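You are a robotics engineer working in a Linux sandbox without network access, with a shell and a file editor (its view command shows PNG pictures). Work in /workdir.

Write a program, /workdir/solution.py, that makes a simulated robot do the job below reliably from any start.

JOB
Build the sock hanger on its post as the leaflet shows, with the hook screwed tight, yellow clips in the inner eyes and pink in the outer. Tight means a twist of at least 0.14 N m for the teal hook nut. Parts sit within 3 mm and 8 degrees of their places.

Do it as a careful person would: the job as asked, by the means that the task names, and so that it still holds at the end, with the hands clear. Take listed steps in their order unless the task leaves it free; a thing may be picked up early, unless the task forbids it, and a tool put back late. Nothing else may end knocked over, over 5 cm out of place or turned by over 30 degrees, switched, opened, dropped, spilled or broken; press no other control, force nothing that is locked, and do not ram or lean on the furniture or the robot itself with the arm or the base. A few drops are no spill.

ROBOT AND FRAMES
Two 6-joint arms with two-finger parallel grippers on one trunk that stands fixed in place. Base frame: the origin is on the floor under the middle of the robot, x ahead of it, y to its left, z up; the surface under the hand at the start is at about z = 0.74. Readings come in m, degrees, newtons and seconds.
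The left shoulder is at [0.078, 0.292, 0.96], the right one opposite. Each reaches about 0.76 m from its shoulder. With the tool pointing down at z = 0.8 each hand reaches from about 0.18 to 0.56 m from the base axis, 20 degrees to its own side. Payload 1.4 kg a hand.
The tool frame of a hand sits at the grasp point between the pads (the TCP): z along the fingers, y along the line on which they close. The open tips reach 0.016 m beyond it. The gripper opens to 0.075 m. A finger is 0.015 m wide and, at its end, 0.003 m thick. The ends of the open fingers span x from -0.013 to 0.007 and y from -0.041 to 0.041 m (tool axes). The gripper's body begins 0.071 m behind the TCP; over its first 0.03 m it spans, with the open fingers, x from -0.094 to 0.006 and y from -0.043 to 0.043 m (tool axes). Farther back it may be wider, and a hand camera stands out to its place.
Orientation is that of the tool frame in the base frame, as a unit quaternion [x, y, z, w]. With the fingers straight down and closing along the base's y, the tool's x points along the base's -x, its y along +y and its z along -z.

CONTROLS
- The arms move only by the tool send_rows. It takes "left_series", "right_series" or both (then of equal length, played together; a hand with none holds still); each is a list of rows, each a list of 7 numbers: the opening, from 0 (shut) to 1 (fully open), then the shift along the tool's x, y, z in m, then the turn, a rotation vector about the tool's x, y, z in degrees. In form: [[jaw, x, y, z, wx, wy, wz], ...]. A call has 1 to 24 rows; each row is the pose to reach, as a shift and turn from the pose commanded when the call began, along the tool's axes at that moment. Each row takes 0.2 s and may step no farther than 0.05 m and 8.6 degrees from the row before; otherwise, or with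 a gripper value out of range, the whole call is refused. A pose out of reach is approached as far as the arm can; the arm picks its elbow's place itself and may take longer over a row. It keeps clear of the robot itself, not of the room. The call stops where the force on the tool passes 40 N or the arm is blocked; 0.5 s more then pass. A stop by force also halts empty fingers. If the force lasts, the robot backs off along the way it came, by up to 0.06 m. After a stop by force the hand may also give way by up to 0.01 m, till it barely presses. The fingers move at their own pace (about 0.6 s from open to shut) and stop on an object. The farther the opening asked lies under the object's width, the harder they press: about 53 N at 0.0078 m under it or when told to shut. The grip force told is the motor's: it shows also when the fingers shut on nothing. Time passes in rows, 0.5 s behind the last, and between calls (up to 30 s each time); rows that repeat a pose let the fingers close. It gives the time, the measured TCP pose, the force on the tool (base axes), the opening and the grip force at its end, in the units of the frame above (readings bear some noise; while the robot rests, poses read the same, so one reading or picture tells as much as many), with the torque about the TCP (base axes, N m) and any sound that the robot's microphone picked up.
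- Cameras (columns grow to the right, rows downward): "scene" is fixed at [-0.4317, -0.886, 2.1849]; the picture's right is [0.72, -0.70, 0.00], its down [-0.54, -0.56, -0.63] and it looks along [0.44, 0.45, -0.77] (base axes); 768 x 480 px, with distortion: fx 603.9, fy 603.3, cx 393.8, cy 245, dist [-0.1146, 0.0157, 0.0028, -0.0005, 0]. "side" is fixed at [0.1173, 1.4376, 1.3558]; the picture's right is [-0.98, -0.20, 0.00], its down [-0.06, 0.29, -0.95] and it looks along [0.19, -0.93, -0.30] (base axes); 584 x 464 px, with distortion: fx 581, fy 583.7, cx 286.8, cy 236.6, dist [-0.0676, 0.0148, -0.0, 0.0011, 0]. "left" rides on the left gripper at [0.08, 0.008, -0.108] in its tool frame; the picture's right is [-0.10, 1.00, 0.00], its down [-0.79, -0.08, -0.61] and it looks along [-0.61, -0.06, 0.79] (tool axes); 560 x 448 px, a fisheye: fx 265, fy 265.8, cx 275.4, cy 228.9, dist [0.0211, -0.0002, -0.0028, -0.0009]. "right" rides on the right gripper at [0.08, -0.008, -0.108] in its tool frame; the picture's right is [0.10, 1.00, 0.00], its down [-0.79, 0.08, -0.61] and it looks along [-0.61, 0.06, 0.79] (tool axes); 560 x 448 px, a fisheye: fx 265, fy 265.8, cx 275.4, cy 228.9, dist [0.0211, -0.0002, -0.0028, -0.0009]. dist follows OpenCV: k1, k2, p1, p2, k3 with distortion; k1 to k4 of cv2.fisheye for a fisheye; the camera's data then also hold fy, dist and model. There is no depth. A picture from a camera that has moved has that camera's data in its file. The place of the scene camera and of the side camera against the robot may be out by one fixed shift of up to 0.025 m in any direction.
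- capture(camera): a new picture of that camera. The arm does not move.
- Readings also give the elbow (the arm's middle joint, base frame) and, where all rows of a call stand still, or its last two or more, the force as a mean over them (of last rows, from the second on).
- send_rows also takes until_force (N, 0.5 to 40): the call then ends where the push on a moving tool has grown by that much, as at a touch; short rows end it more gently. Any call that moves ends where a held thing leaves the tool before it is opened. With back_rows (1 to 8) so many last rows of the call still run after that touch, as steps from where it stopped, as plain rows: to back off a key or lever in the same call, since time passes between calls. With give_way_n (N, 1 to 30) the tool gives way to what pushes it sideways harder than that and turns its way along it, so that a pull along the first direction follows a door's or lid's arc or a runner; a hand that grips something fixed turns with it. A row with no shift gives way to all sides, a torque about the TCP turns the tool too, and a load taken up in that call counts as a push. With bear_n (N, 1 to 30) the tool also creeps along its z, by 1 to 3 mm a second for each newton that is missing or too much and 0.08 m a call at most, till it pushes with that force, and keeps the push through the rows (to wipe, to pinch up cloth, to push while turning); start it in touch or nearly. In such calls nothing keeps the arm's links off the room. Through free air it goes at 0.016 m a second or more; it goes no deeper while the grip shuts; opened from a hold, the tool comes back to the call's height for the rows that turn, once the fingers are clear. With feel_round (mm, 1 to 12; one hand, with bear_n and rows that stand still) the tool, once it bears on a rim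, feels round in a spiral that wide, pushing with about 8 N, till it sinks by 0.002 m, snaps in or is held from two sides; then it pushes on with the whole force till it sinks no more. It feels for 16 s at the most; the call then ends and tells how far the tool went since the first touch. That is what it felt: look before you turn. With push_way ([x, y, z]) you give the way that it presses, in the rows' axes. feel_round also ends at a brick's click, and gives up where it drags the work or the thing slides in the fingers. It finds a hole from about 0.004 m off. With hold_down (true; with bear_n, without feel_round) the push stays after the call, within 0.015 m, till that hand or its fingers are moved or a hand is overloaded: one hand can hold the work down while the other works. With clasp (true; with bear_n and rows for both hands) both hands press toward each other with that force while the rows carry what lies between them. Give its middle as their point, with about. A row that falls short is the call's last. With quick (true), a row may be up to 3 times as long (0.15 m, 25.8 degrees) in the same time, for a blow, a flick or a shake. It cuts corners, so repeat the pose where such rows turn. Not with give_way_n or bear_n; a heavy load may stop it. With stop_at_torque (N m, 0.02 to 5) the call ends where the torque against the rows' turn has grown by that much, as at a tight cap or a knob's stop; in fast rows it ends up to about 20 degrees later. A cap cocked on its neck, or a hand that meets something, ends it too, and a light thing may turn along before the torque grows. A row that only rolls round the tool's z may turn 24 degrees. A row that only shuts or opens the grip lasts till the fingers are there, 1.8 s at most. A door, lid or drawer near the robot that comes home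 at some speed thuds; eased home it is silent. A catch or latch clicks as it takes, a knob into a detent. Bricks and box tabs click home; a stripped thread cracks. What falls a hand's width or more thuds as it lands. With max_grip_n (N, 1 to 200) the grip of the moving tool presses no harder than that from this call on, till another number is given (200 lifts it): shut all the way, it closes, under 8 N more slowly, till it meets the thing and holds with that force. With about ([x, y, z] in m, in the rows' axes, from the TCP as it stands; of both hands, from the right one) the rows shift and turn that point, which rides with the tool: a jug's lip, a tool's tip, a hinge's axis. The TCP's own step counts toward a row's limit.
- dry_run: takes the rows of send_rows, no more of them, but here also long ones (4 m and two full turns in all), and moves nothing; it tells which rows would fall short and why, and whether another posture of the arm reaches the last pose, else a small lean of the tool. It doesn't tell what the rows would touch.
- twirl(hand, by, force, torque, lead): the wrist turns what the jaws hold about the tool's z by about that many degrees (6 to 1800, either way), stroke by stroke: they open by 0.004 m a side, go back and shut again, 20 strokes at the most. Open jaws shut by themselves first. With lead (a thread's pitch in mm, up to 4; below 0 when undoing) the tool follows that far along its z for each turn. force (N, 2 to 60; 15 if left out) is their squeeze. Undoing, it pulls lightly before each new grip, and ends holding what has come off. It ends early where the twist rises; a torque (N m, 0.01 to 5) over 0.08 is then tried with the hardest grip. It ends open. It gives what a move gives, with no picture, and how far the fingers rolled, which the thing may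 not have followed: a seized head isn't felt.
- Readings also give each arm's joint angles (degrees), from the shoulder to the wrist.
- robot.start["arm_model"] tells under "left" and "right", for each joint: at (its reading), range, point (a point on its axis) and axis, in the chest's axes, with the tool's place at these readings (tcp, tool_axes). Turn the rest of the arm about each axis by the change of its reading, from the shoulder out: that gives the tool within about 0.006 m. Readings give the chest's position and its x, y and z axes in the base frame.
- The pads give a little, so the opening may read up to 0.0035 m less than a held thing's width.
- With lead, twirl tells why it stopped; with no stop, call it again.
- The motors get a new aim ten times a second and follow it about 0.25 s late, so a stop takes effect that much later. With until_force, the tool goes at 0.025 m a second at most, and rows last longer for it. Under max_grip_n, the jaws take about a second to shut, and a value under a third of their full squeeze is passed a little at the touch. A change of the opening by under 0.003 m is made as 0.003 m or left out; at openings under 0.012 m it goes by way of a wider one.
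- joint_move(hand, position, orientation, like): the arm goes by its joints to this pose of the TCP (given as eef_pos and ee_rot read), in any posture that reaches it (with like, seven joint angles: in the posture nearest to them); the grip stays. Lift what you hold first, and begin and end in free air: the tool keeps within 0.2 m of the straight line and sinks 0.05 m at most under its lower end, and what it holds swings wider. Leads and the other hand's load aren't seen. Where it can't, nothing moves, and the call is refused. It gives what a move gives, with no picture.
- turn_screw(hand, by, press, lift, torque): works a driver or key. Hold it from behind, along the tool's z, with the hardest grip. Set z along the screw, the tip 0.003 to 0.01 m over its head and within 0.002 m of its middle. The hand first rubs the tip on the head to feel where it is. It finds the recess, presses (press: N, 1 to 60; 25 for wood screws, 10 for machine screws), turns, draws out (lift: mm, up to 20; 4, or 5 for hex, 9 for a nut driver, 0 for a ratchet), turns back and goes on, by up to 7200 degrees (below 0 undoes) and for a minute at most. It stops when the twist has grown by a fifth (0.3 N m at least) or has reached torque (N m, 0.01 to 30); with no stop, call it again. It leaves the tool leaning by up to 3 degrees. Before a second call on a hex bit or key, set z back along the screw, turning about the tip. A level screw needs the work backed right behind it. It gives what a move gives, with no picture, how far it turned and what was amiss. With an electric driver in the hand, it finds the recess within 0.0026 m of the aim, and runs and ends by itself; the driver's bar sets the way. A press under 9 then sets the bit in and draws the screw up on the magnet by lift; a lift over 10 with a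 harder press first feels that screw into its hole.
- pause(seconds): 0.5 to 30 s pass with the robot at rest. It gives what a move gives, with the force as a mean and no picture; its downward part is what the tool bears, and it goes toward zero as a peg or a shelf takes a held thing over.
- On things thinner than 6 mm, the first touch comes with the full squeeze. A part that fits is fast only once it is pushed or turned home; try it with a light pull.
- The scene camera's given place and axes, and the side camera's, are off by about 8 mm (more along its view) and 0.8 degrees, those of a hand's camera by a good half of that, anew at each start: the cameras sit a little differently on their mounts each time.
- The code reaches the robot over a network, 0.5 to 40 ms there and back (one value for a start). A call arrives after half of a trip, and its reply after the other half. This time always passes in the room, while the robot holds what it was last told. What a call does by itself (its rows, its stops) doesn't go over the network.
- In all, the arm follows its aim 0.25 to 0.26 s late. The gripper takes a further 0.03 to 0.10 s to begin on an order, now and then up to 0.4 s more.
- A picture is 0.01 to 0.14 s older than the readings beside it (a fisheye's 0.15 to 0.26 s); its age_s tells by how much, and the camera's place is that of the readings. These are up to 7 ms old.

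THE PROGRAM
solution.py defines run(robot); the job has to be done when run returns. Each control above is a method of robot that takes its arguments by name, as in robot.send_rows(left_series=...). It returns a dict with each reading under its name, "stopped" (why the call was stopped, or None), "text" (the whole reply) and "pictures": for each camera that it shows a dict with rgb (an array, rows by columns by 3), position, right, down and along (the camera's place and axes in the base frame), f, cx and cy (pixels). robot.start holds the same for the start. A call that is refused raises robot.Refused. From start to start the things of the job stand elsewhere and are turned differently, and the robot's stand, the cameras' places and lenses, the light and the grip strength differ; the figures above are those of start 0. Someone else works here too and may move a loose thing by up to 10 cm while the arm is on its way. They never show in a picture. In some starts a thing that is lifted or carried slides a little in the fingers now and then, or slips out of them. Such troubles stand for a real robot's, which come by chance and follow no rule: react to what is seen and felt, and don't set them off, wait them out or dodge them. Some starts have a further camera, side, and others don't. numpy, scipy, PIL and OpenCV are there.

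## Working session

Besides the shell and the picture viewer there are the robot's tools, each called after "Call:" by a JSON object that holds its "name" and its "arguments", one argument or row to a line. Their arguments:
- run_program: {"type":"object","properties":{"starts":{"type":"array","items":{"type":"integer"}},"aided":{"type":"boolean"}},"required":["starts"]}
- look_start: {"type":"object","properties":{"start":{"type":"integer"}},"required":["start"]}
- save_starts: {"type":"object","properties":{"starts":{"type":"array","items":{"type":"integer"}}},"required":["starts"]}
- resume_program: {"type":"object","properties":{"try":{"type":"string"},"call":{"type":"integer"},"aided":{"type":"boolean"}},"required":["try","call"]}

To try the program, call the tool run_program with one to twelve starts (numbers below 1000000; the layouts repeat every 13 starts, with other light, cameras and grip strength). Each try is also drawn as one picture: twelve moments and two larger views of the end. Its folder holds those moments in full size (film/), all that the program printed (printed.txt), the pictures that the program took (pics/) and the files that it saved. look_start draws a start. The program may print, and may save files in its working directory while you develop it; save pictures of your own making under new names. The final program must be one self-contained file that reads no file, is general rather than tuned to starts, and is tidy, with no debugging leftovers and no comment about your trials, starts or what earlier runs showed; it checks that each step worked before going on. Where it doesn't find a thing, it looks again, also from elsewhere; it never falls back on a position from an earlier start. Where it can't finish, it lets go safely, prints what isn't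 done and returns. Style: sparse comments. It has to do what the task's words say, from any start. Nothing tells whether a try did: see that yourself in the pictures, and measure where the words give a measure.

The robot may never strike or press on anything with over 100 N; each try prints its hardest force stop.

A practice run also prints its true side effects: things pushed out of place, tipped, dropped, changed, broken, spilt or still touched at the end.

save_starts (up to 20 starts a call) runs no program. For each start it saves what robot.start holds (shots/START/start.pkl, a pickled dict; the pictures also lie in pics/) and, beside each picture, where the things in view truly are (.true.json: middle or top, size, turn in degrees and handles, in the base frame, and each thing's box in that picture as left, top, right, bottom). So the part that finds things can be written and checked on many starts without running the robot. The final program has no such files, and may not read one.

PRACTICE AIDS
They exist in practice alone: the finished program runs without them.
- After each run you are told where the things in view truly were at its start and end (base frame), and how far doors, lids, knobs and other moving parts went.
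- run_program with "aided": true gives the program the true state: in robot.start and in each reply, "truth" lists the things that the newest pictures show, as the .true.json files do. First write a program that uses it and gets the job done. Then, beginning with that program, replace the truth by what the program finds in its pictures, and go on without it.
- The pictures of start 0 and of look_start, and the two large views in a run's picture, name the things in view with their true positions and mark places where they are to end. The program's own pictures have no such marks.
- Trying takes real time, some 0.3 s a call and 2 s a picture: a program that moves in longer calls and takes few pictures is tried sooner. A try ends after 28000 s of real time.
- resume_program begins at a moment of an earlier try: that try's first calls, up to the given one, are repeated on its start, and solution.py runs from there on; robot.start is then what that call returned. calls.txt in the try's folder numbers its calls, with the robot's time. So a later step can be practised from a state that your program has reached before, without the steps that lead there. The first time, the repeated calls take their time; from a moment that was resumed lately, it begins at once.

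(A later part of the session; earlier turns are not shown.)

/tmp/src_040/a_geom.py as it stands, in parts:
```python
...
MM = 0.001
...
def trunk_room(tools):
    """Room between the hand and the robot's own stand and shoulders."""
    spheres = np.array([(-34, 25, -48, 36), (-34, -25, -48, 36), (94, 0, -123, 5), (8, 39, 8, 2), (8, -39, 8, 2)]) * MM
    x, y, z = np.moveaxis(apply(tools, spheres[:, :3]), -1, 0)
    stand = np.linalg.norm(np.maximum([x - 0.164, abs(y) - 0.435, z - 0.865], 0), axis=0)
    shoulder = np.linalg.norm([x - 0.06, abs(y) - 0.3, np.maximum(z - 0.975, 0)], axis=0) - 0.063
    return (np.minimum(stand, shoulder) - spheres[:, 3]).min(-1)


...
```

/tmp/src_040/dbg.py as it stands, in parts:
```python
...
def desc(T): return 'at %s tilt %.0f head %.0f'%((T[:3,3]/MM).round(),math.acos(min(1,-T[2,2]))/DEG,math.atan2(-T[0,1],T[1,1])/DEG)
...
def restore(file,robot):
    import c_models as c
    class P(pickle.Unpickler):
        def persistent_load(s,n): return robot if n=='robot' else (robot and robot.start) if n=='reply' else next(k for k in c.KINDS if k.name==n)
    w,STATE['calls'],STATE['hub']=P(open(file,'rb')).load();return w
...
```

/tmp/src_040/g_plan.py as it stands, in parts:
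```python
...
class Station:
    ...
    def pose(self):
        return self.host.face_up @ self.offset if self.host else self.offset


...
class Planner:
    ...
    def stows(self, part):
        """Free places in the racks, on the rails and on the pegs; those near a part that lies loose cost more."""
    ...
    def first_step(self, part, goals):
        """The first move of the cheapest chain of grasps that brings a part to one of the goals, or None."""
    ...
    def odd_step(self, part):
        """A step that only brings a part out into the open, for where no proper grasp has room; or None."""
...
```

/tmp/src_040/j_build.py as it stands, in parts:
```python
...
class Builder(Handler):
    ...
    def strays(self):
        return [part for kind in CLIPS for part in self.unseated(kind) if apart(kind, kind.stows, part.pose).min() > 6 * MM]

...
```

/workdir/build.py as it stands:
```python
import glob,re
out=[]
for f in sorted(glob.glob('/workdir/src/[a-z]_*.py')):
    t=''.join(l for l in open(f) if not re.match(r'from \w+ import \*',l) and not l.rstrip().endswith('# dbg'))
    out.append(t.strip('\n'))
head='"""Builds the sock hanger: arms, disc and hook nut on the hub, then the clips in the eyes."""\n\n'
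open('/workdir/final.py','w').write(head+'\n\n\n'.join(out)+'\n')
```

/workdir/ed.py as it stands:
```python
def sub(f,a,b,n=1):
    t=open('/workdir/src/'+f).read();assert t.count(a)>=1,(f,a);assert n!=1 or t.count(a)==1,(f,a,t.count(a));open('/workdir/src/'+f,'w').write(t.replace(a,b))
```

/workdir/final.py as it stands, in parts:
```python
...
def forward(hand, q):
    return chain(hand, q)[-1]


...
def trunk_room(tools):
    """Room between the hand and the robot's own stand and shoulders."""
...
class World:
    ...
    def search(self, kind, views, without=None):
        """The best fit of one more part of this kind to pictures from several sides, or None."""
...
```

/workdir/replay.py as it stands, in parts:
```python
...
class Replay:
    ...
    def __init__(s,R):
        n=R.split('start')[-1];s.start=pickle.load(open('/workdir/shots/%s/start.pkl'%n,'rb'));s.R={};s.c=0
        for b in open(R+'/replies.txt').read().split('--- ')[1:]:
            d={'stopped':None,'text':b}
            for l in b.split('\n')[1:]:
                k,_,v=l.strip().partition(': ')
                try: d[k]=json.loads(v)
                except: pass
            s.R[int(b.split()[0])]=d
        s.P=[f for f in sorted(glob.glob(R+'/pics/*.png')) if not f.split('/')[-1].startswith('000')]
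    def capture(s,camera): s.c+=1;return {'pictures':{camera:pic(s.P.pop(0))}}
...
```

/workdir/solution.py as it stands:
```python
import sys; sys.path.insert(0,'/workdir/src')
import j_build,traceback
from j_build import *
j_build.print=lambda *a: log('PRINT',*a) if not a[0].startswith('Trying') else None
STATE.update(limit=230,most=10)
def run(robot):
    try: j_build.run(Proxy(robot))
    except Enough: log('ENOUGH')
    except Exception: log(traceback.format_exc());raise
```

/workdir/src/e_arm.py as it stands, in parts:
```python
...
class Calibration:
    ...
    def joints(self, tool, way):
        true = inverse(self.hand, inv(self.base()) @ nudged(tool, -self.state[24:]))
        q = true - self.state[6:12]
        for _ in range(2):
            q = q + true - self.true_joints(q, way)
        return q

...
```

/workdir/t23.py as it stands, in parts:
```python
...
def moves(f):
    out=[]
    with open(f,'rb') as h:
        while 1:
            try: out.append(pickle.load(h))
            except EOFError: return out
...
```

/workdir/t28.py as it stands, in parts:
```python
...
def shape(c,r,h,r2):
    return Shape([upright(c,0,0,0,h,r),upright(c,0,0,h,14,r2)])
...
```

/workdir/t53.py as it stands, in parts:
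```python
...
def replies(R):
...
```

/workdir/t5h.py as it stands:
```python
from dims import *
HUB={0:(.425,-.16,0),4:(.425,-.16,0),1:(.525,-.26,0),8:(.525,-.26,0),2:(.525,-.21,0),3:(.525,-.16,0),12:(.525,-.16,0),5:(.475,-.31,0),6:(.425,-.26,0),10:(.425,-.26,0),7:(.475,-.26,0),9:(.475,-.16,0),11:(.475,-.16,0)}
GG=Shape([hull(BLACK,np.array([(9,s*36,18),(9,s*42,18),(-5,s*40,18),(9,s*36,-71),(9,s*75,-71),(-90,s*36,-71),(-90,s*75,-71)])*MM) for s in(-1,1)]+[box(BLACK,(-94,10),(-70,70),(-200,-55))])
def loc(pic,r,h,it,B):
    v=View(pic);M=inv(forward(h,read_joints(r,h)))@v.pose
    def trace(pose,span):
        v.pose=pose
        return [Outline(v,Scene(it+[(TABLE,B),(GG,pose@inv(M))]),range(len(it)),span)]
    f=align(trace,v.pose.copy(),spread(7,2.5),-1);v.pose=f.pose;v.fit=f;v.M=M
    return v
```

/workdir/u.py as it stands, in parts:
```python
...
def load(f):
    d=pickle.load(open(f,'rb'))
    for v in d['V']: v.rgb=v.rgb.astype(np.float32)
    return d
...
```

```bash
cd /workdir; cat > t90.py <<'EOF'
"""trunk room of all recorded moves vs 'would meet' reports"""
from u import *
from j_build import *
import re
for R in sorted(glob.glob('runs/0[234]*')):
    if not os.path.exists(R+'/moves.pkl') or not os.path.exists(R+'/replies.txt'): continue
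    txt=open(R+'/replies.txt').read()
    meets={int(b.split()[0]):re.search(r'row \d+ \(.*',b).group(0) for b in txt.split('--- ')[1:] if 'would meet' in b}
    f=open(R+'/moves.pkl','rb');seen=set();low=[]
    while 1:
        try: rec=pickle.load(f)
        except EOFError: break
        if len(rec)!=10: break
        c,hand,start,path,before,aim,q,lead,way,free=rec
        r=trunk_room(forward(hand,path+lead))/MM
        if c in meets:
            T=forward(hand,aim)
            print(R,c,hand,'room',r.round(0)[-6:],'TCP',(T[:3,3]/MM).round(),'z',T[:3,2].round(2),'x',T[:3,0].round(2),'q',(aim/DEG).round(),meets[c][:90])
        elif r.min()<22: low.append((c,int(r.min()),int(aim[2]/DEG)))
    print(R,'ok low',low[:30])
EOF
timeout 500 python3 t90.py 2>&1 | grep -v "low \[\]" | cut -c1-330
```

```text
runs/022_start0 1421 left room [54. 36. 18. -1. -5.] TCP [ 230. -350.  887.] z [ 0.41 -0.81 -0.41] x [-0.19  0.36 -0.91] q [-78.  55.  68.  -8. -14.  -7.] row 5 (row 5: the arm would meet the robot's body; short by 0.007 m and 0.0 degrees)
runs/022_start0 ok low [(42, 16, 56), (44, 7, 57), (46, 6, 57), (48, 12, 54), (60, 14, 80), (62, 8, 80), (64, 8, 80), (66, 11, 78), (896, 2, 112), (898, 7, 103), (1226, 1, 94), (1227, 4, 69), (1425, 19, 80)]
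runs/022_start10 65 right room [ -8. -14. -15. -10.  -1.   2.] TCP [ 240. -270.  868.] z [ 0.46  0.1  -0.88] x [-0.69 -0.59 -0.42] q [ 17. -36. 157.  31.   2. -22.] row 9 (row 9: the arm would meet the robot's body; short by 0.004 m and 6.0 degrees)
runs/022_start10 67 right room [ 10.  -1. -11. -20. -23.] TCP [ 237. -261.  870.] z [ 0.46  0.02 -0.89] x [-0.88 -0.16 -0.45] q [ 17. -34. 155.  32.   7.   6.] row 2 (row 2: the arm would meet the robot's body; short by 0.006 m and 7.0 degrees)
runs/022_start10 69 right room [ 2. -4. -7. -5.  0.  2.] TCP [ 251. -273.  870.] z [ 0.39  0.13 -0.91] x [-0.82 -0.4  -0.4 ] q [  8. -28. 151.  32.  -4. -16.] row 2 (row 2: the arm would meet the robot's body; short by 0.003 m and 7.0 degrees)
runs/022_start10 71 right room [12.  7.  4.  3.  4.] TCP [ 258. -290.  865.] z [ 0.31  0.3  -0.9 ] x [-0.95  0.14 -0.28] q [-14. -15. 146.  35. -22.  -6.] row 1 (row 1: the arm would meet the robot's body; short by 0.005 m and 2.0 degrees)
runs/022_start10 ok low [(289, 19, 110), (291, 21, 109), (309, 18, 121), (1249, 21, 145), (1737, 10, 149)]
runs/023_start4 ok low [(363, 20, 96)]
runs/023_start9 46 right room [ 8.  0. -5. -3.] TCP [ 270. -437.  808.] z [ 0.39 -0.33 -0.86] x [-0.7   0.5  -0.51] q [-31.  -5. 156.  -1.   5.   4.] row 1 (row 1: the arm would meet the robot's body; short by 0.004 m and 0.0 degrees)
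runs/023_start9 ok low [(43, 15, 156), (44, 18, 153), (48, 4, 152), (49, 8, 137), (102, 8, 113)]
runs/026_start135 ok low [(38, 10, 146), (40, 17, 142), (44, 16, 141), (45, 18, 139), (47, 13, 142), (48, 21, 130)]
runs/027_start149 ok low [(135, 20, 93), (137, 17, 92), (139, 19, 91), (161, 18, 74), (163, 21, 73)]
runs/030_start169 ok low [(41, 16, 56), (43, 10, 55), (45, 8, 55), (47, 13, 52), (65, 13, 79), (67, 8, 79), (69, 6, 80), (71, 11, 78)]
runs/030_start179 ok low [(39, 14, 109), (41, 11, 109), (43, 17, 108), (45, 15, 108), (47, 14, 109), (49, 17, 106), (64, 17, 74), (66, 17, 74), (68, 16, 75), (70, 20, 72)]
runs/039_start2006 ok low [(299, 20, 78), (303, 21, 77)]
runs/039_start2007 ok low [(38, 11, 146), (40, 19, 142), (44, 18, 141), (45, 20, 139)]
runs/039_start2008 ok low [(150, 21, 73), (152, 21, 73), (174, 17, 108), (176, 14, 108), (178, 21, 107)]
runs/039_start2011 48 right room [29. 20. 10.  6.] TCP [ 296. -410.  768.] z [ 0.53 -0.42 -0.74] x [-0.6   0.44 -0.67] q [-19.  10. 168. -39.  13.  13.] row 4 (row 4: the arm would meet the robot's body; short by 0.006 m and 0.0 degrees)
runs/039_start2011 ok low [(41, 17, 163), (42, 13, 165), (44, 20, 162), (49, 9, 165), (52, 15, 122)]
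runs/040_start2011 45 right room [29. 19.  9.  5.] TCP [ 295. -409.  768.] z [ 0.53 -0.41 -0.74] x [-0.6   0.44 -0.67] q [-19.  10. 168. -39.  13.  13.] row 4 (row 4: the arm would meet the robot's body; short by 0.007 m and 0.0 degrees)
runs/040_start2011 46 right room [6. 6. 6.] TCP [ 296. -404.  759.] z [ 0.51 -0.41 -0.75] x [-0.61  0.44 -0.66] q [-17.  14. 167. -40.  14.  14.] row 2 (row 2: the arm would meet the robot's body; short by 0.004 m and 0.0 degrees)
runs/040_start2011 49 right room [ 7.  1. -5. -5.] TCP [ 282. -392.  788.] z [ 0.53 -0.42 -0.74] x [-0.6   0.44 -0.67] q [-14.  -3. 170. -27.  16.  16.] row 1 (row 1: the arm would meet the robot's body; short by 0.006 m and 0.0 degrees)
runs/040_start2011 ok low [(39, 17, 165), (51, 14, 164), (52, 15, 87)]
runs/040_start2015 ok low [(40, 7, 56), (42, 9, 54), (44, 5, 56), (46, 9, 55), (47, 9, 54), (56, 15, 79), (58, 6, 81), (60, 9, 79), (62, 11, 78), (77, 10, 98), (79, 9, 97), (81, 6, 98), (83, 11, 96)]
runs/041_start2011 45 right room [27. 18.  8.  4.] TCP [ 295. -408.  767.] z [ 0.53 -0.41 -0.74] x [-0.6   0.43 -0.67] q [-19.  10. 168. -39.  12.  13.] row 3 (row 3: the arm would meet the robot's body; short by 0.004 m and 0.0 degrees)
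runs/041_start2011 47 right room [14. 11.  9.  8.] TCP [ 299. -409.  798.] z [ 0.53 -0.41 -0.74] x [-0.6   0.43 -0.67] q [-19.  -2. 165. -24.  12.  13.] row 1 (row 1: the arm would meet the robot's body; short by 0.006 m and 0.0 degrees)
runs/041_start2011 49 right room [6. 6. 6.] TCP [ 296. -402.  759.] z [ 0.51 -0.41 -0.76] x [-0.62  0.44 -0.65] q [-17.  13. 167. -39.  14.  15.] row 1 (row 1: the arm would meet the robot's body; short by 0.007 m and 1.0 degrees)
runs/041_start2011 52 right room [ 6.  0. -5. -5.] TCP [ 282. -390.  787.] z [ 0.51 -0.41 -0.75] x [-0.61  0.44 -0.66] q [-14.  -3. 169. -25.  16.  17.] row 1 (row 1: the arm would meet the robot's body; short by 0.007 m and 0.0 degrees)
runs/041_start2011 62 right room [43. 23. 10.  6.  4.] TCP [ 287. -396.  786.] z [ 0.41 -0.34 -0.85] x [-0.68  0.51 -0.53] q [-18.   0. 160. -10.  12.  16.] row 4 (row 4: the arm would meet the robot's body; short by 0.015 m and 0.0 degrees)
runs/041_start2011 ok low [(39, 17, 165), (54, 15, 158), (55, 19, 107), (64, 16, 102), (79, 12, 164)]
```

```bash
cd /workdir; cp -r src /tmp/src_041; python3 - <<'EOF'
from ed import sub
sub('a_geom.py', """    spheres = np.array([(-34, 25, -48, 36), (-34, -25, -48, 36), (94, 0, -123, 5), (8, 39, 8, 2), (8, -39, 8, 2)]) * MM
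""", """    spheres = np.array([(x, side * y, z, radius) for x, y, z, radius in ((-34, 25, -48, 36), (94, 21, -123, 5), (8, 39, 8, 2))
                        for side in (-1, 1)]) * MM
""")
EOF
timeout 500 python3 t90.py 2>&1 | grep -v "low \[\]" | sed 's/TCP.*row [0-9]* (/ (/' | cut -c1-330; ls runs/041_start2011/cp runs/039_start2007/cp | head -40
```

```text
runs/022_start0 1421 left room [35. 17. -1. -5. -5.]  (row 5: the arm would meet the robot's body; short by 0.007 m and 0.0 degrees)
runs/022_start0 ok low [(42, 15, 56), (44, 5, 57), (46, 4, 57), (48, 12, 54), (60, 13, 80), (62, 7, 80), (64, 6, 80), (66, 10, 78), (892, 18, 104), (894, 12, 106), (896, -5, 112), (898, -4, 103), (1180, 18, 68), (1182, 14, 70), (1184, 16, 69), (1186, 20, 72), (1187, 20, 70), (1189, 18, 72), (1190, 20, 72), (1192, 16, 69), (1226,
runs/022_start10 65 right room [ -9. -13. -21. -23. -18. -16.]  (row 9: the arm would meet the robot's body; short by 0.004 m and 6.0 degrees)
runs/022_start10 67 right room [ -1. -10. -18. -24. -26.]  (row 2: the arm would meet the robot's body; short by 0.006 m and 7.0 degrees)
runs/022_start10 69 right room [ -4.  -4.  -6. -11. -12. -11.]  (row 2: the arm would meet the robot's body; short by 0.003 m and 7.0 degrees)
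runs/022_start10 71 right room [2. 1. 3. 5. 4.]  (row 1: the arm would meet the robot's body; short by 0.005 m and 2.0 degrees)
runs/022_start10 ok low [(73, 12, 72), (289, 18, 110), (291, 20, 109), (309, 18, 121), (1182, 18, 146), (1249, 19, 145), (1737, 6, 149)]
runs/023_start4 ok low [(363, 19, 96), (365, 21, 97)]
runs/023_start9 46 right room [-4. -5. -5. -3.]  (row 1: the arm would meet the robot's body; short by 0.004 m and 0.0 degrees)
runs/023_start9 ok low [(37, 17, 154), (43, 2, 156), (44, 5, 153), (48, -2, 152), (49, 5, 137), (102, 4, 113)]
runs/026_start135 ok low [(38, 0, 146), (40, 6, 142), (42, 15, 141), (44, 11, 141), (45, 11, 139), (47, -4, 142), (48, 4, 130)]
runs/027_start149 ok low [(135, 19, 93), (137, 16, 92), (139, 18, 91), (159, 21, 73), (161, 17, 74), (163, 19, 73)]
runs/030_start169 ok low [(41, 15, 56), (43, 9, 55), (45, 6, 55), (47, 13, 52), (65, 13, 79), (67, 7, 79), (69, 4, 80), (71, 10, 78)]
runs/030_start179 ok low [(39, 13, 109), (41, 11, 109), (43, 17, 108), (45, 14, 108), (47, 14, 109), (49, 17, 106), (64, 17, 74), (66, 16, 74), (68, 16, 75), (70, 19, 72)]
runs/030_start180 ok low [(57, 13, 160), (58, 10, 162), (60, 18, 161)]
runs/039_start2006 ok low [(299, 19, 78), (303, 20, 77)]
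runs/039_start2007 ok low [(38, 0, 146), (40, 8, 142), (42, 19, 140), (44, 13, 141), (45, 13, 139), (47, 13, 136)]
runs/039_start2008 ok low [(103, 11, 147), (105, 15, 146), (107, 18, 143), (150, 20, 73), (152, 20, 73), (154, 21, 72), (174, 16, 108), (176, 13, 108), (178, 20, 107)]
runs/039_start2011 48 right room [17.  7. -3. -5.]  (row 4: the arm would meet the robot's body; short by 0.006 m and 0.0 degrees)
runs/039_start2011 ok low [(41, 5, 163), (42, 0, 165), (44, 8, 162), (46, 16, 161), (49, -3, 165), (52, 2, 122)]
runs/040_start2011 45 right room [16.  6. -4. -5.]  (row 4: the arm would meet the robot's body; short by 0.007 m and 0.0 degrees)
runs/040_start2011 46 right room [-5. -5. -5.]  (row 2: the arm would meet the robot's body; short by 0.004 m and 0.0 degrees)
runs/040_start2011 49 right room [-5. -5. -5. -5.]  (row 1: the arm would meet the robot's body; short by 0.006 m and 0.0 degrees)
runs/040_start2011 ok low [(39, 4, 165), (41, 9, 162), (43, 17, 161), (51, 2, 164), (52, 3, 87)]
runs/040_start2015 ok low [(40, 5, 56), (42, 8, 54), (44, 4, 56), (46, 8, 55), (47, 8, 54), (56, 15, 79), (58, 4, 81), (60, 7, 79), (62, 10, 78), (77, 10, 98), (79, 7, 97), (81, 4, 98), (83, 10, 96)]
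runs/041_start2011 45 right room [15.  5. -5. -5.]  (row 3: the arm would meet the robot's body; short by 0.004 m and 0.0 degrees)
runs/041_start2011 47 right room [ 1. -1. -3. -4.]  (row 1: the arm would meet the robot's body; short by 0.006 m and 0.0 degrees)
runs/041_start2011 49 right room [-5. -5. -5.]  (row 1: the arm would meet the robot's body; short by 0.007 m and 1.0 degrees)
runs/041_start2011 52 right room [-5. -5. -5. -5.]  (row 1: the arm would meet the robot's body; short by 0.007 m and 0.0 degrees)
runs/041_start2011 62 right room [38. 19. -2. -5. -5.]  (row 4: the arm would meet the robot's body; short by 0.015 m and 0.0 degrees)
runs/041_start2011 ok low [(39, 4, 165), (41, 9, 162), (43, 15, 161), (54, 4, 158), (55, 11, 107), (64, 3, 102), (70, 9, 162), (72, 17, 159), (79, 0, 164), (80, 9, 138), (92, 16, 122)]
runs/039_start2007/cp:
112.pkl
149.pkl
170.pkl
189.pkl
244.pkl
264.pkl
287.pkl
310.pkl
336.pkl
35.pkl
361.pkl
385.pkl
418.pkl
542.pkl
574.pkl
597.pkl
631.pkl
660.pkl
710.pkl
751.pkl
790.pkl
831.pkl

runs/041_start2011/cp:
36.pkl
59.pkl
68.pkl
88.pkl
```

```bash
cd /workdir; cat > t91.py <<'EOF'
"""first steps for all loose parts at the first checkpoint"""
from u import *
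from j_build import *
import g_plan
for R in sys.argv[1:]:
    R='runs/'+R
    cps=sorted(glob.glob(R+'/cp/*.pkl'),key=lambda f:int(os.path.basename(f)[:-4]))
    w=restore(cps[0],None)
    print(R,cps[0],flush=True)
    for part in w.strays():
        t=time.time()
        step=w.planner.first_step(part,w.planner.stows(part));odd=''
        if step is None: step=w.planner.odd_step(part);odd='odd'
        if step is None: print('  ',part.kind.name,(part.pose[:3,3]/MM).round(),'NONE');continue
        q=step.arm.calibration.joints(step.tool,step.arm.way)
        print('  ',part.kind.name,(part.pose[:3,3]/MM).round(),odd,step.arm.hand,desc(step.tool),'c%.1f'%step.cost,'trunk %.0f'%(trunk_room(forward(step.arm.hand,q))/MM),(q/DEG).round(),'%.0fs'%(time.time()-t),flush=True)
EOF
ls -d runs/03[4-9]* runs/04*; (OMP_NUM_THREADS=1 timeout 560 python3 t91.py 041_start2011 039_start2008 > /tmp/a.txt 2>&1 &  OMP_NUM_THREADS=1 timeout 560 python3 t91.py 039_start2007 040_start2026 > /tmp/b.txt 2>&1; wait); cat /tmp/a.txt /tmp/b.txt | cut -c1-200
```

```text
runs/034_start2002
runs/034_start2003
runs/034_start2004
runs/034_start2005
runs/035_start2005
runs/036_start2005
runs/037_start2005
runs/038_start2005
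runs/039_start2006
runs/039_start2007
runs/039_start2008
runs/039_start2010
runs/039_start2011
runs/039_start2014
runs/040_start2011
runs/040_start2015
runs/040_start2016
runs/040_start2026
runs/041_start2011
runs/041_start2011 runs/041_start2011/cp/36.pkl
   yellow clip [  -3. -263.  760.] odd right at [ -41. -227.  766.] tilt 6 head -77 c8.6 trunk 219 [-16.  44.  94.  45.   7.  61.] 24s
   pink clip [-139. -249.  760.]  right at [-150. -240.  771.] tilt 33 head -37 c12.9 trunk 27 [-17.  13. 152. -15.  11.  17.] 2s
runs/039_start2008 runs/039_start2008/cp/34.pkl
   yellow clip [ -48. -308.  760.] odd right at [ -44. -306.  771.] tilt 26 head 2 c6.2 trunk 144 [-44.  39. 102.  24. -22. -45.] 32s
   pink clip [-138. -349.  760.]  right at [-153. -344.  770.] tilt 43 head -15 c11.0 trunk 108 [-64.  27. 134. -11. -32. -44.] 1s
runs/039_start2007 runs/039_start2007/cp/35.pkl
   yellow clip [-141. -195.  760.]  right at [-153. -190.  770.] tilt 36 head -31 c13.1 trunk 18 [-47.  22. 140. -11. -21.  -5.] 3s
   pink clip [  18. -306.  760.] odd right at [  59. -306.  768.] tilt 20 head -3 c8.8 trunk 279 [-32.  77.  29.  55.  -0. -29.] 17s
runs/040_start2026 runs/040_start2026/cp/35.pkl
   pink clip [ -88. -252.  760.] odd right at [ -46. -264.  768.] tilt 25 head -3 c12.3 trunk 125 [-16.  32. 118.   8.   1. -18.] 27s
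```

```bash
cd /workdir; python3 build.py; wc final.py; python3 -m pyflakes final.py 2>&1 | head; python3 - <<'EOF'
import re,ast
s=open('/workdir/final.py').read()
t=ast.parse(s)
names=set()
for n in ast.walk(t):
    if isinstance(n,(ast.FunctionDef,ast.ClassDef)): names.add(n.name)
    if isinstance(n,ast.Name) and isinstance(n.ctx,ast.Store): names.add(n.id)
    if isinstance(n,ast.Attribute) and isinstance(n.ctx,ast.Store): names.add(n.attr)
    if isinstance(n,ast.alias): names.add(n.asname or n.name)
    if isinstance(n,ast.arg): names.add(n.arg)
print([n for n in sorted(names) if len(re.findall(r'\b'+re.escape(n)+r'\b',s))<2])
print(max(len(l) for l in s.splitlines()))
print([l for l in s.splitlines() if '#' in l and not l.startswith('# ---')])
print([l for l in s.splitlines() if re.search(r'open\(|log\(|dbg|truth|pickle',l)])
EOF
sed -n 1,30p final.py
```

```text
  2342  14728 119560 final.py
python3.13: No module named pyflakes
['run']
146
['# Cross-sections of a finger: z, x of its front edge, y of its pad at that edge and at the back, y of its outer face.']
['    return (rgb - light) / (light + 25) + 0.05 * np.log(light + 25)']
"""Builds the sock hanger: arms, disc and hook nut on the hub, then the clips in the eyes."""

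import contextlib
import itertools
import math
from collections import namedtuple

import cv2
import numpy as np
from scipy.linalg import block_diag
from scipy.ndimage import minimum_filter1d
from scipy.spatial import ConvexHull
from scipy.spatial.transform import Rotation

MM = 0.001
DEG = math.pi / 180
EX, EY, EZ = np.eye(3)
HANDS = ("left", "right")


# ---------------------------------------------------------------- frames

def unit(v):
    return v / np.maximum(np.linalg.norm(v, axis=-1, keepdims=True), 1e-12)


def rot(vector):
    return Rotation.from_rotvec(vector).as_matrix()
```

```bash
cd /workdir; (OMP_NUM_THREADS=1 timeout 570 python3 mock.py 7 /workdir/final.py 2>&1 | grep -v "MOCK hit" > /tmp/a.txt &  OMP_NUM_THREADS=1 timeout 570 python3 mock.py 9 /workdir/final.py 2>&1 | grep -v "MOCK hit" > /tmp/b.txt; wait); tail -n 12 /tmp/a.txt /tmp/b.txt | cut -c1-200
```

```text
==> /tmp/a.txt <==
The sock hanger is built.
mock: sim 722 s, 536 calls, real 339 s

==> /tmp/b.txt <==
```

```bash
cd /workdir; cp final.py solution.py; cp final.py /tmp/final_042.py; cp -r src /tmp/src_042; ls /tmp/mock9 | head
```

```text
(no output)
```

Call:
{"name": "run_program", "arguments": {
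  "starts": [3012,3008,3009,3011]
}}

```text
start 3012: the program ran to its end; ended at 1500 s after 961 calls; force stops 0; side effects: none; picture: runs/042_start3012/film.png
truly, at the start (base frame, m): teal hanger arm middle [0.4, 0.21, 0.764], turned 0.0 degrees; yellow sock clip middle [0.38, -0.365, 0.794], turned -90.0 degrees; pink sock clip middle [0.355, -0.422, 0.757], turned -127.0 degrees; teal hanger arm middle [0.4, 0.153, 0.764], turned 0.0 degrees; yellow sock clip middle [0.38, -0.473, 0.794], turned -90.0 degrees; pink sock clip middle [0.38, -0.527, 0.794], turned -90.0 degrees; teal hanger arm middle [0.4, 0.096, 0.764], turned 0.0 degrees; yellow sock clip middle [0.454, -0.409, 0.757], turned 50.0 degrees; pink sock clip middle [0.49, -0.365, 0.794], turned -90.0 degrees; teal hanger arm middle [0.4, 0.039, 0.764], turned 0.0 degrees; yellow sock clip middle [0.49, -0.527, 0.794], turned -90.0 degrees; pink sock clip middle [0.49, -0.473, 0.794], turned -90.0 degrees; white clamp disc middle [0.54, 0.075, 0.761], turned -90.0 degrees; teal hook nut middle [0.52, 0.222, 0.759], turned 121.0 degrees; hanger hub middle [0.475, -0.16, 0.82], turned -90.0 degrees; brown work board middle [0.455, -0.16, 0.778], turned -90.0 degrees
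truly, at the end (base frame, m): teal hanger arm middle [0.42, -0.103, 0.822], turned 134.0 degrees; yellow sock clip middle [0.424, -0.106, 0.804], turned 108.0 degrees; pink sock clip middle [0.382, -0.064, 0.804], turned -108.0 degrees; teal hanger arm middle [0.418, -0.216, 0.822], turned -136.0 degrees; yellow sock clip middle [0.422, -0.212, 0.804], turned -96.0 degrees; pink sock clip middle [0.571, -0.256, 0.804], turned -52.0 degrees; teal hanger arm middle [0.533, -0.104, 0.822], turned 45.0 degrees; yellow sock clip middle [0.529, -0.108, 0.804], turned 68.0 degrees; pink sock clip middle [0.379, -0.254, 0.804], turned -145.0 degrees; teal hanger arm middle [0.532, -0.217, 0.822], turned -45.0 degrees; yellow sock clip middle [0.528, -0.214, 0.804], turned -116.0 degrees; pink sock clip middle [0.571, -0.066, 0.804], turned -116.0 degrees; white clamp disc middle [0.475, -0.16, 0.831], turned -101.0 degrees; teal hook nut middle [0.475, -0.16, 0.875], turned -102.0 degrees; yellow duster middle [0.47, -0.907, 0.979], its own corners [[0.463, -0.807, 0.892], [0.456, -1.001, 0.898], [0.487, -0.996, 0.898], [0.471, -0.807, 0.905]], 8% lying open
truly, parts that move: teal gift box left lid wing turns from 90 (shut) to 0 (open) degrees: 0 at the start, 0 to 0 on the way, 0 at the end; teal gift box lid turns from 90 (shut) to 0 (open) degrees: -0 at the start, -0 to -0 on the way, -0 at the end
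Trying again: the pink clip did not go in.
Trying again: the pink clip was not caught.
Trying again: the pink clip was not caught.
Trying again: the pink clip was not caught.
Trying again: the pink clip did not go in.
Trying again: the hand was held up.
Trying again: the hand was stopped: stopped in row 11 (right hand): the held thing left the tool; the commanded pose is now the measured one.
The sock hanger is built.

start 3008: the program ran to its end; ended at 1327 s after 849 calls; force stops 0; side effects: none; picture: runs/042_start3008/film.png
truly, at the start (base frame, m): teal hanger arm middle [0.4, 0.06, 0.764], turned 0.0 degrees; yellow sock clip middle [0.354, -0.516, 0.757], turned -120.0 degrees; pink sock clip middle [0.38, -0.569, 0.794], turned -90.0 degrees; teal hanger arm middle [0.4, 0.003, 0.764], turned 0.0 degrees; yellow sock clip middle [0.38, -0.623, 0.794], turned -90.0 degrees; pink sock clip middle [0.38, -0.677, 0.794], turned -90.0 degrees; teal hanger arm middle [0.4, -0.054, 0.764], turned 0.0 degrees; yellow sock clip middle [0.49, -0.569, 0.794], turned -90.0 degrees; pink sock clip middle [0.49, -0.515, 0.794], turned -90.0 degrees; teal hanger arm middle [0.4, -0.111, 0.764], turned 0.0 degrees; yellow sock clip middle [0.49, -0.677, 0.794], turned -90.0 degrees; pink sock clip middle [0.516, -0.617, 0.757], turned -94.0 degrees; white clamp disc middle [0.54, -0.075, 0.761], turned -90.0 degrees; teal hook nut middle [0.586, 0.082, 0.754], turned -89.0 degrees; hanger hub middle [0.475, -0.31, 0.82], turned -90.0 degrees; brown work board middle [0.455, -0.31, 0.778], turned -90.0 degrees
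truly, at the end (base frame, m): teal hanger arm middle [0.42, -0.253, 0.822], turned 135.0 degrees; yellow sock clip middle [0.422, -0.362, 0.804], turned -14.0 degrees; pink sock clip middle [0.379, -0.403, 0.804], turned 92.0 degrees; teal hanger arm middle [0.532, -0.366, 0.822], turned -45.0 degrees; yellow sock clip middle [0.424, -0.256, 0.804], turned -24.0 degrees; pink sock clip middle [0.572, -0.215, 0.804], turned 11.0 degrees; teal hanger arm middle [0.532, -0.254, 0.822], turned 45.0 degrees; yellow sock clip middle [0.529, -0.258, 0.804], turned -35.0 degrees; pink sock clip middle [0.382, -0.213, 0.804], turned 22.0 degrees; teal hanger arm middle [0.418, -0.366, 0.822], turned -136.0 degrees; yellow sock clip middle [0.529, -0.363, 0.804], turned -83.0 degrees; pink sock clip middle [0.571, -0.405, 0.804], turned 146.0 degrees; white clamp disc middle [0.476, -0.31, 0.831], turned -165.0 degrees; teal hook nut middle [0.476, -0.31, 0.875], turned -102.0 degrees; hanger hub middle [0.476, -0.31, 0.82], turned -91.0 degrees; brown work board middle [0.456, -0.31, 0.778], turned -90.0 degrees
Trying again: the hand was held up.
Trying again: the hand was held up.
The sock hanger is built.

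start 3009: the program ran to its end; ended at 1162 s after 757 calls; force stops 0; side effects: none; picture: runs/042_start3009/film.png
truly, at the start (base frame, m): teal hanger arm middle [0.35, 0.11, 0.764], turned 0.0 degrees; yellow sock clip middle [0.33, -0.465, 0.794], turned -90.0 degrees; pink sock clip middle [0.33, -0.519, 0.794], turned -90.0 degrees; teal hanger arm middle [0.35, 0.053, 0.764], turned 0.0 degrees; yellow sock clip middle [0.357, -0.579, 0.757], turned 118.0 degrees; pink sock clip middle [0.309, -0.615, 0.757], turned -106.0 degrees; teal hanger arm middle [0.35, -0.004, 0.764], turned 0.0 degrees; yellow sock clip middle [0.44, -0.519, 0.794], turned -90.0 degrees; pink sock clip middle [0.44, -0.465, 0.794], turned -90.0 degrees; teal hanger arm middle [0.35, -0.061, 0.764], turned 0.0 degrees; yellow sock clip middle [0.44, -0.627, 0.794], turned -90.0 degrees; pink sock clip middle [0.44, -0.573, 0.794], turned -90.0 degrees; white clamp disc middle [0.49, -0.025, 0.761], turned -90.0 degrees; teal hook nut middle [0.461, 0.146, 0.754], turned 42.0 degrees; hanger hub middle [0.425, -0.26, 0.82], turned -90.0 degrees; brown work board middle [0.405, -0.26, 0.778], turned -90.0 degrees
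truly, at the end (base frame, m): teal hanger arm middle [0.368, -0.316, 0.822], turned -135.0 degrees; yellow sock clip middle [0.373, -0.207, 0.804], turned 51.0 degrees; pink sock clip middle [0.331, -0.164, 0.804], turned -84.0 degrees; teal hanger arm middle [0.369, -0.203, 0.822], turned 135.0 degrees; yellow sock clip middle [0.478, -0.314, 0.804], turned -35.0 degrees; pink sock clip middle [0.329, -0.354, 0.804], turned -58.0 degrees; teal hanger arm middle [0.482, -0.204, 0.822], turned 45.0 degrees; yellow sock clip middle [0.372, -0.312, 0.804], turned -11.0 degrees; pink sock clip middle [0.52, -0.356, 0.804], turned -101.0 degrees; teal hanger arm middle [0.482, -0.317, 0.822], turned -45.0 degrees; yellow sock clip middle [0.479, -0.208, 0.804], turned 26.0 degrees; pink sock clip middle [0.521, -0.165, 0.804], turned -43.0 degrees; white clamp disc middle [0.426, -0.26, 0.831], turned -162.0 degrees; teal hook nut middle [0.425, -0.26, 0.875], turned 153.0 degrees; hanger hub middle [0.425, -0.26, 0.82], turned -90.0 degrees; brown work board middle [0.405, -0.26, 0.778], turned -90.0 degrees
Trying again: the yellow clip is askew in the fingers.
The sock hanger is built.

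start 3011: the program ran to its end; ended at 1475 s after 915 calls; force stops 0; side effects: none; picture: runs/042_start3011/film.png
truly, at the start (base frame, m): teal hanger arm middle [0.45, 0.11, 0.764], turned 0.0 degrees; yellow sock clip middle [0.43, -0.465, 0.794], turned -90.0 degrees; pink sock clip middle [0.455, -0.513, 0.757], turned 151.0 degrees; teal hanger arm middle [0.45, 0.053, 0.764], turned 0.0 degrees; yellow sock clip middle [0.43, -0.573, 0.794], turned -90.0 degrees; pink sock clip middle [0.43, -0.627, 0.794], turned -90.0 degrees; teal hanger arm middle [0.45, -0.004, 0.764], turned 0.0 degrees; yellow sock clip middle [0.576, -0.541, 0.757], turned 55.0 degrees; pink sock clip middle [0.54, -0.465, 0.794], turned -90.0 degrees; teal hanger arm middle [0.45, -0.061, 0.764], turned 0.0 degrees; yellow sock clip middle [0.54, -0.627, 0.794], turned -90.0 degrees; pink sock clip middle [0.54, -0.573, 0.794], turned -90.0 degrees; white clamp disc middle [0.59, -0.025, 0.761], turned -90.0 degrees; teal hook nut middle [0.491, 0.168, 0.751], turned -87.0 degrees; hanger hub middle [0.525, -0.26, 0.82], turned -90.0 degrees; brown work board middle [0.505, -0.26, 0.778], turned -90.0 degrees
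truly, at the end (base frame, m): teal hanger arm middle [0.448, -0.317, 0.822], turned -138.0 degrees; yellow sock clip middle [0.458, -0.207, 0.804], turned 99.0 degrees; pink sock clip middle [0.408, -0.353, 0.804], turned 1.0 degrees; teal hanger arm middle [0.561, -0.322, 0.822], turned -47.0 degrees; yellow sock clip middle [0.452, -0.313, 0.804], turned -90.0 degrees; pink sock clip middle [0.418, -0.162, 0.804], turned -60.0 degrees; teal hanger arm middle [0.566, -0.209, 0.822], turned 43.0 degrees; yellow sock clip middle [0.563, -0.213, 0.804], turned 31.0 degrees; pink sock clip middle [0.607, -0.172, 0.804], turned -85.0 degrees; teal hanger arm middle [0.454, -0.203, 0.822], turned 132.0 degrees; yellow sock clip middle [0.558, -0.319, 0.804], turned -72.0 degrees; pink sock clip middle [0.599, -0.362, 0.804], turned -127.0 degrees; white clamp disc middle [0.507, -0.263, 0.831], turned -146.0 degrees; teal hook nut middle [0.508, -0.263, 0.875], turned 149.0 degrees; hanger hub middle [0.508, -0.263, 0.82], turned -93.0 degrees; brown work board middle [0.487, -0.262, 0.778], turned -92.0 degrees
Trying again: the hand was held up.
Trying again: the hook nut is not where it was.
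The sock hanger is built.
```

View /workdir/runs/042_start3011/film.png

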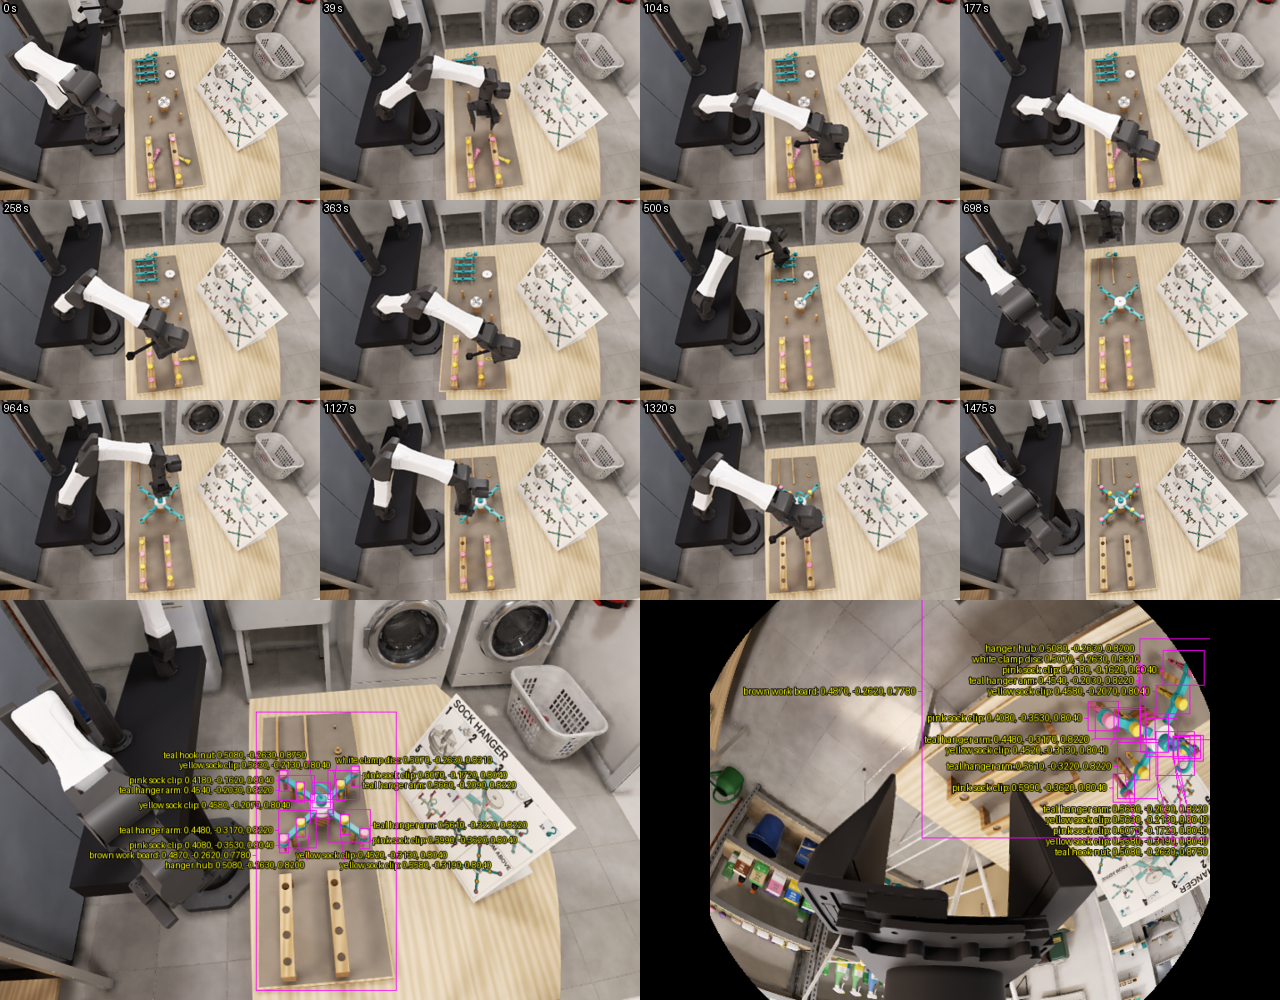

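```bash
cd /workdir; ls runs/042_start3011 runs/042_start3011/film
```

```text
runs/042_start3011:
calls.txt
film
film.png
pics
printed.txt
solution.py

runs/042_start3011/film:
00_0s.png
01_39s.png
02_104s.png
03_177s.png
04_258s.png
05_363s.png
06_500s.png
07_698s.png
08_964s.png
09_1127s.png
10_1320s.png
11_1475s.png
```

```bash
cd /workdir; cat vc.py; ls runs/042_start3012/pics | head -5; ls runs/042_start3012/pics | wc -l; head -5 runs/042_start3012/calls.txt; grep -n -v -E "send_rows|capture" runs/042_start3012/calls.txt | cut -c1-100 | head -60; cat runs/042_start3012/printed.txt
```

```text
"""vc.py RUNDIR scale mode call... : views by call number; mode: p plain, f full, t/w/y/k masks"""
from u import *
from f_world import *
def views(R):
    calls=[]
    for l in open(R+'/log.txt'):
        w=l.split()
        if len(w)>3 and w[3]=='look' and int(w[1][1:]) not in calls: calls.append(int(w[1][1:]))
    return dict(zip(calls,sorted(glob.glob(R+'/views/*.pkl'))))
def load(R,c):
    V=views(R);k=max(x for x in V if x<=c);v=pickle.load(open(V[k],'rb'));v.rgb=v.rgb.astype(np.float32);return v
if __name__=='__main__':
    R=glob.glob('/workdir/runs/%s*'%sys.argv[1])[0];sc=float(sys.argv[2]);mode=sys.argv[3];ims=[]
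    for c in sys.argv[4:]:
        v=load(R,int(c));im=v.rgb.astype(np.uint8)
        for m,col in (('t',TEAL),('w',WHITE),('y',YELLOW),('k',PINK)):
            if m in mode:
                cs,_=cv2.findContours(np.uint8(v.mask(col)),cv2.RETR_LIST,cv2.CHAIN_APPROX_NONE);im=np.ascontiguousarray(im);cv2.drawContours(im,cs,-1,(255,0,0),1)
        im=im[:,:,::-1] if 'f' in mode else im[40:340,110:450,::-1]
        im=cv2.resize(np.ascontiguousarray(im),None,fx=sc,fy=sc,interpolation=cv2.INTER_CUBIC);cv2.putText(im,c,(5,20),0,.6,(0,255,255),2);ims.append(im)
    mont(ims,'/workdir/v/a.png',min(len(ims),int(1420/ims[0].shape[1])),1)
000_left.json
000_left.png
000_right.json
000_right.png
000_scene.json
596
1 3.4 s send_rows
2 5.5 s send_rows
3 6.6 s send_rows
4 6.6 s capture
5 7.5 s send_rows
76:76 137.7 s joint_move
541:541 860.9 s joint_move
551:551 880.9 s joint_move
561:561 900.9 s joint_move
571:571 921.0 s joint_move
581:581 941.0 s joint_move
591:591 961.3 s joint_move
601:601 981.8 s joint_move
612:612 1003.0 s joint_move
622:622 1024.6 s joint_move
633:633 1041.1 s joint_move
659:659 1090.7 s joint_move
Trying again: the pink clip did not go in.
Trying again: the pink clip was not caught.
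Trying again: the pink clip was not caught.
Trying again: the pink clip was not caught.
Trying again: the pink clip did not go in.
Trying again: the hand was held up.
Trying again: the hand was stopped: stopped in row 11 (right hand): the held thing left the tool; the commanded pose is now the measured one.
The sock hanger is built.
```

View /workdir/runs/042_start3012/film.png

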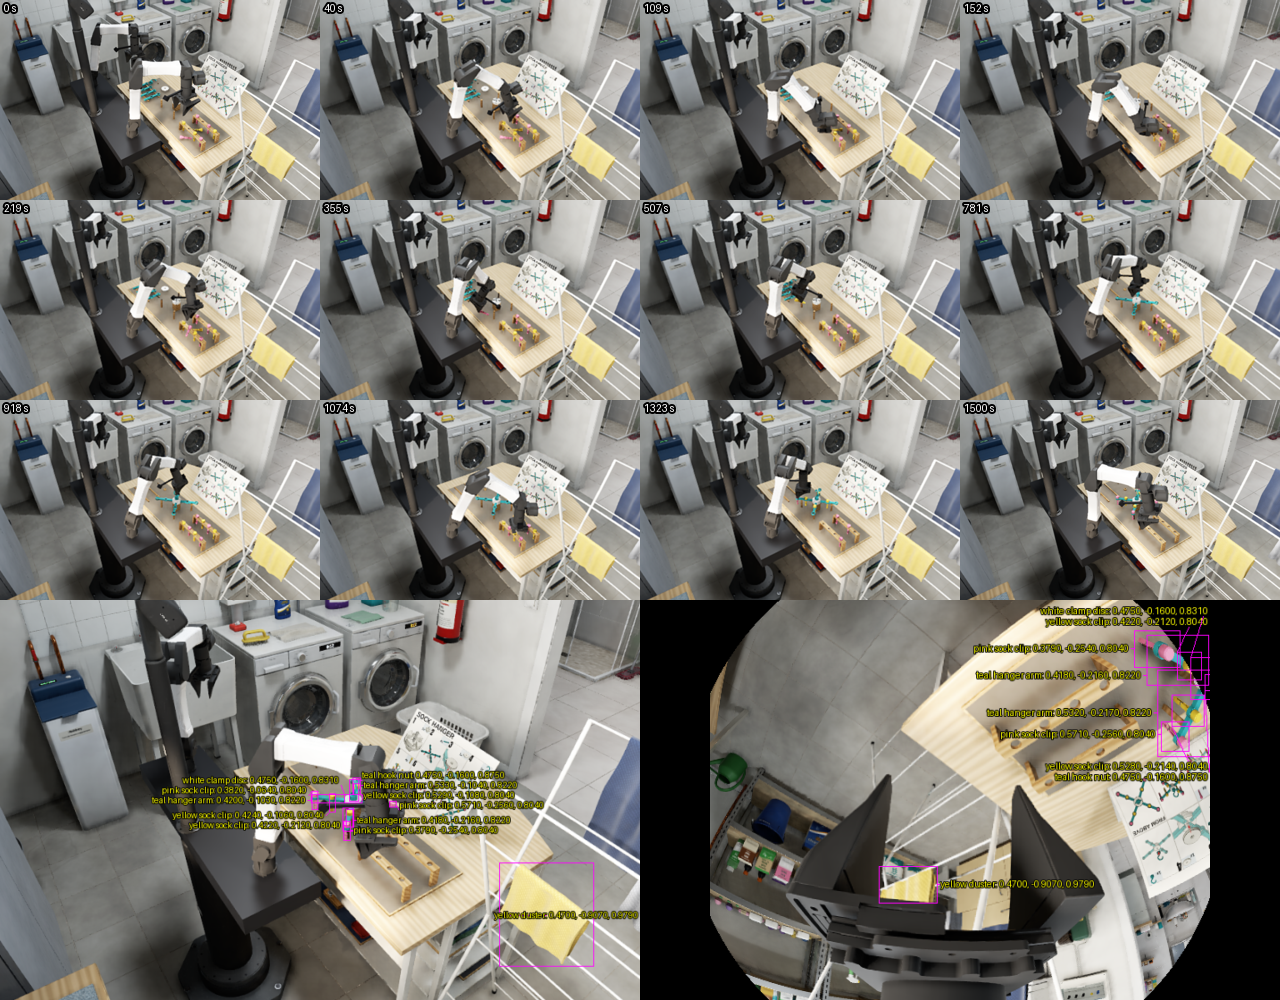

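```bash
cd /workdir; ls runs/042_start3012/pics | grep png | sed -n 5,110p | tr '\n' ' '; cat > vp.py <<'EOF'
"""vp.py RUN first last [scale]: montage of the program's pictures"""
import sys,glob,os,cv2,numpy as np
R=glob.glob('/workdir/runs/%s*'%sys.argv[1])[0];a,b=int(sys.argv[2]),int(sys.argv[3]);sc=float(sys.argv[4]) if len(sys.argv)>4 else .6
times=[l.split()[1] for l in open(R+'/calls.txt') if 'capture' in l]
calls=[l.split()[0] for l in open(R+'/calls.txt') if 'capture' in l]
fs=sorted(f for f in glob.glob(R+'/pics/*.png') if not os.path.basename(f).startswith('000'))
ims=[]
for i in range(a,min(b+1,len(fs))):
    im=cv2.resize(cv2.imread(fs[i])[30:330,110:450],None,fx=sc,fy=sc,interpolation=cv2.INTER_AREA)
    cv2.putText(im,'%d c%s t%s'%(i,calls[i],times[i].split('.')[0]),(3,14),0,.45,(0,255,255),1);ims.append(im)
n=int(1430/ims[0].shape[1]);ims+=[ims[0]*0]*(-len(ims)%n)
cv2.imwrite('/workdir/v/a.png',np.vstack([np.hstack(ims[i:i+n]) for i in range(0,len(ims),n)]))
EOF
python3 vp.py 042_start3012 16 64
```

```text
005_right.png 007_right.png 009_right.png 015_left.png 017_left.png 019_left.png 023_right.png 026_right.png 028_right.png 031_right.png 035_left.png 037_left.png 040_left.png 043_left.png 048_right.png 051_right.png 057_right.png 065_right.png 067_right.png 071_right.png 073_right.png 075_right.png 079_right.png 084_right.png 086_right.png 089_right.png 091_right.png 095_right.png 098_right.png 1005_right.png 100_right.png 1010_right.png 1014_right.png 1016_right.png 1020_right.png 103_right.png 105_right.png 108_right.png 111_right.png 113_right.png 115_right.png 117_right.png 121_right.png 123_right.png 125_right.png 127_right.png 130_right.png 133_right.png 136_right.png 140_right.png 143_right.png 148_right.png 150_right.png 158_right.png 160_right.png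 164_right.png 166_right.png 174_right.png 176_right.png 180_right.png 182_right.png 184_right.png 186_right.png 188_right.png 196_right.png 198_right.png 203_right.png 205_right.png 209_right.png 211_right.png 216_right.png 220_right.png 224_right.png 227_right.png 229_right.png 231_right.png 234_right.png 238_right.png 240_right.png 244_right.png 248_right.png 251_right.png 254_right.png 258_right.png 261_right.png 265_right.png 269_right.png 271_right.png 273_right.png 276_right.png 279_right.png 281_right.png 284_right.png 290_right.png 292_right.png 294_right.png 296_right.png 298_right.png 305_right.png 307_right.png 312_right.png 314_right.png 316_right.png 318_right.png 324_right.png 329_right.png 
```

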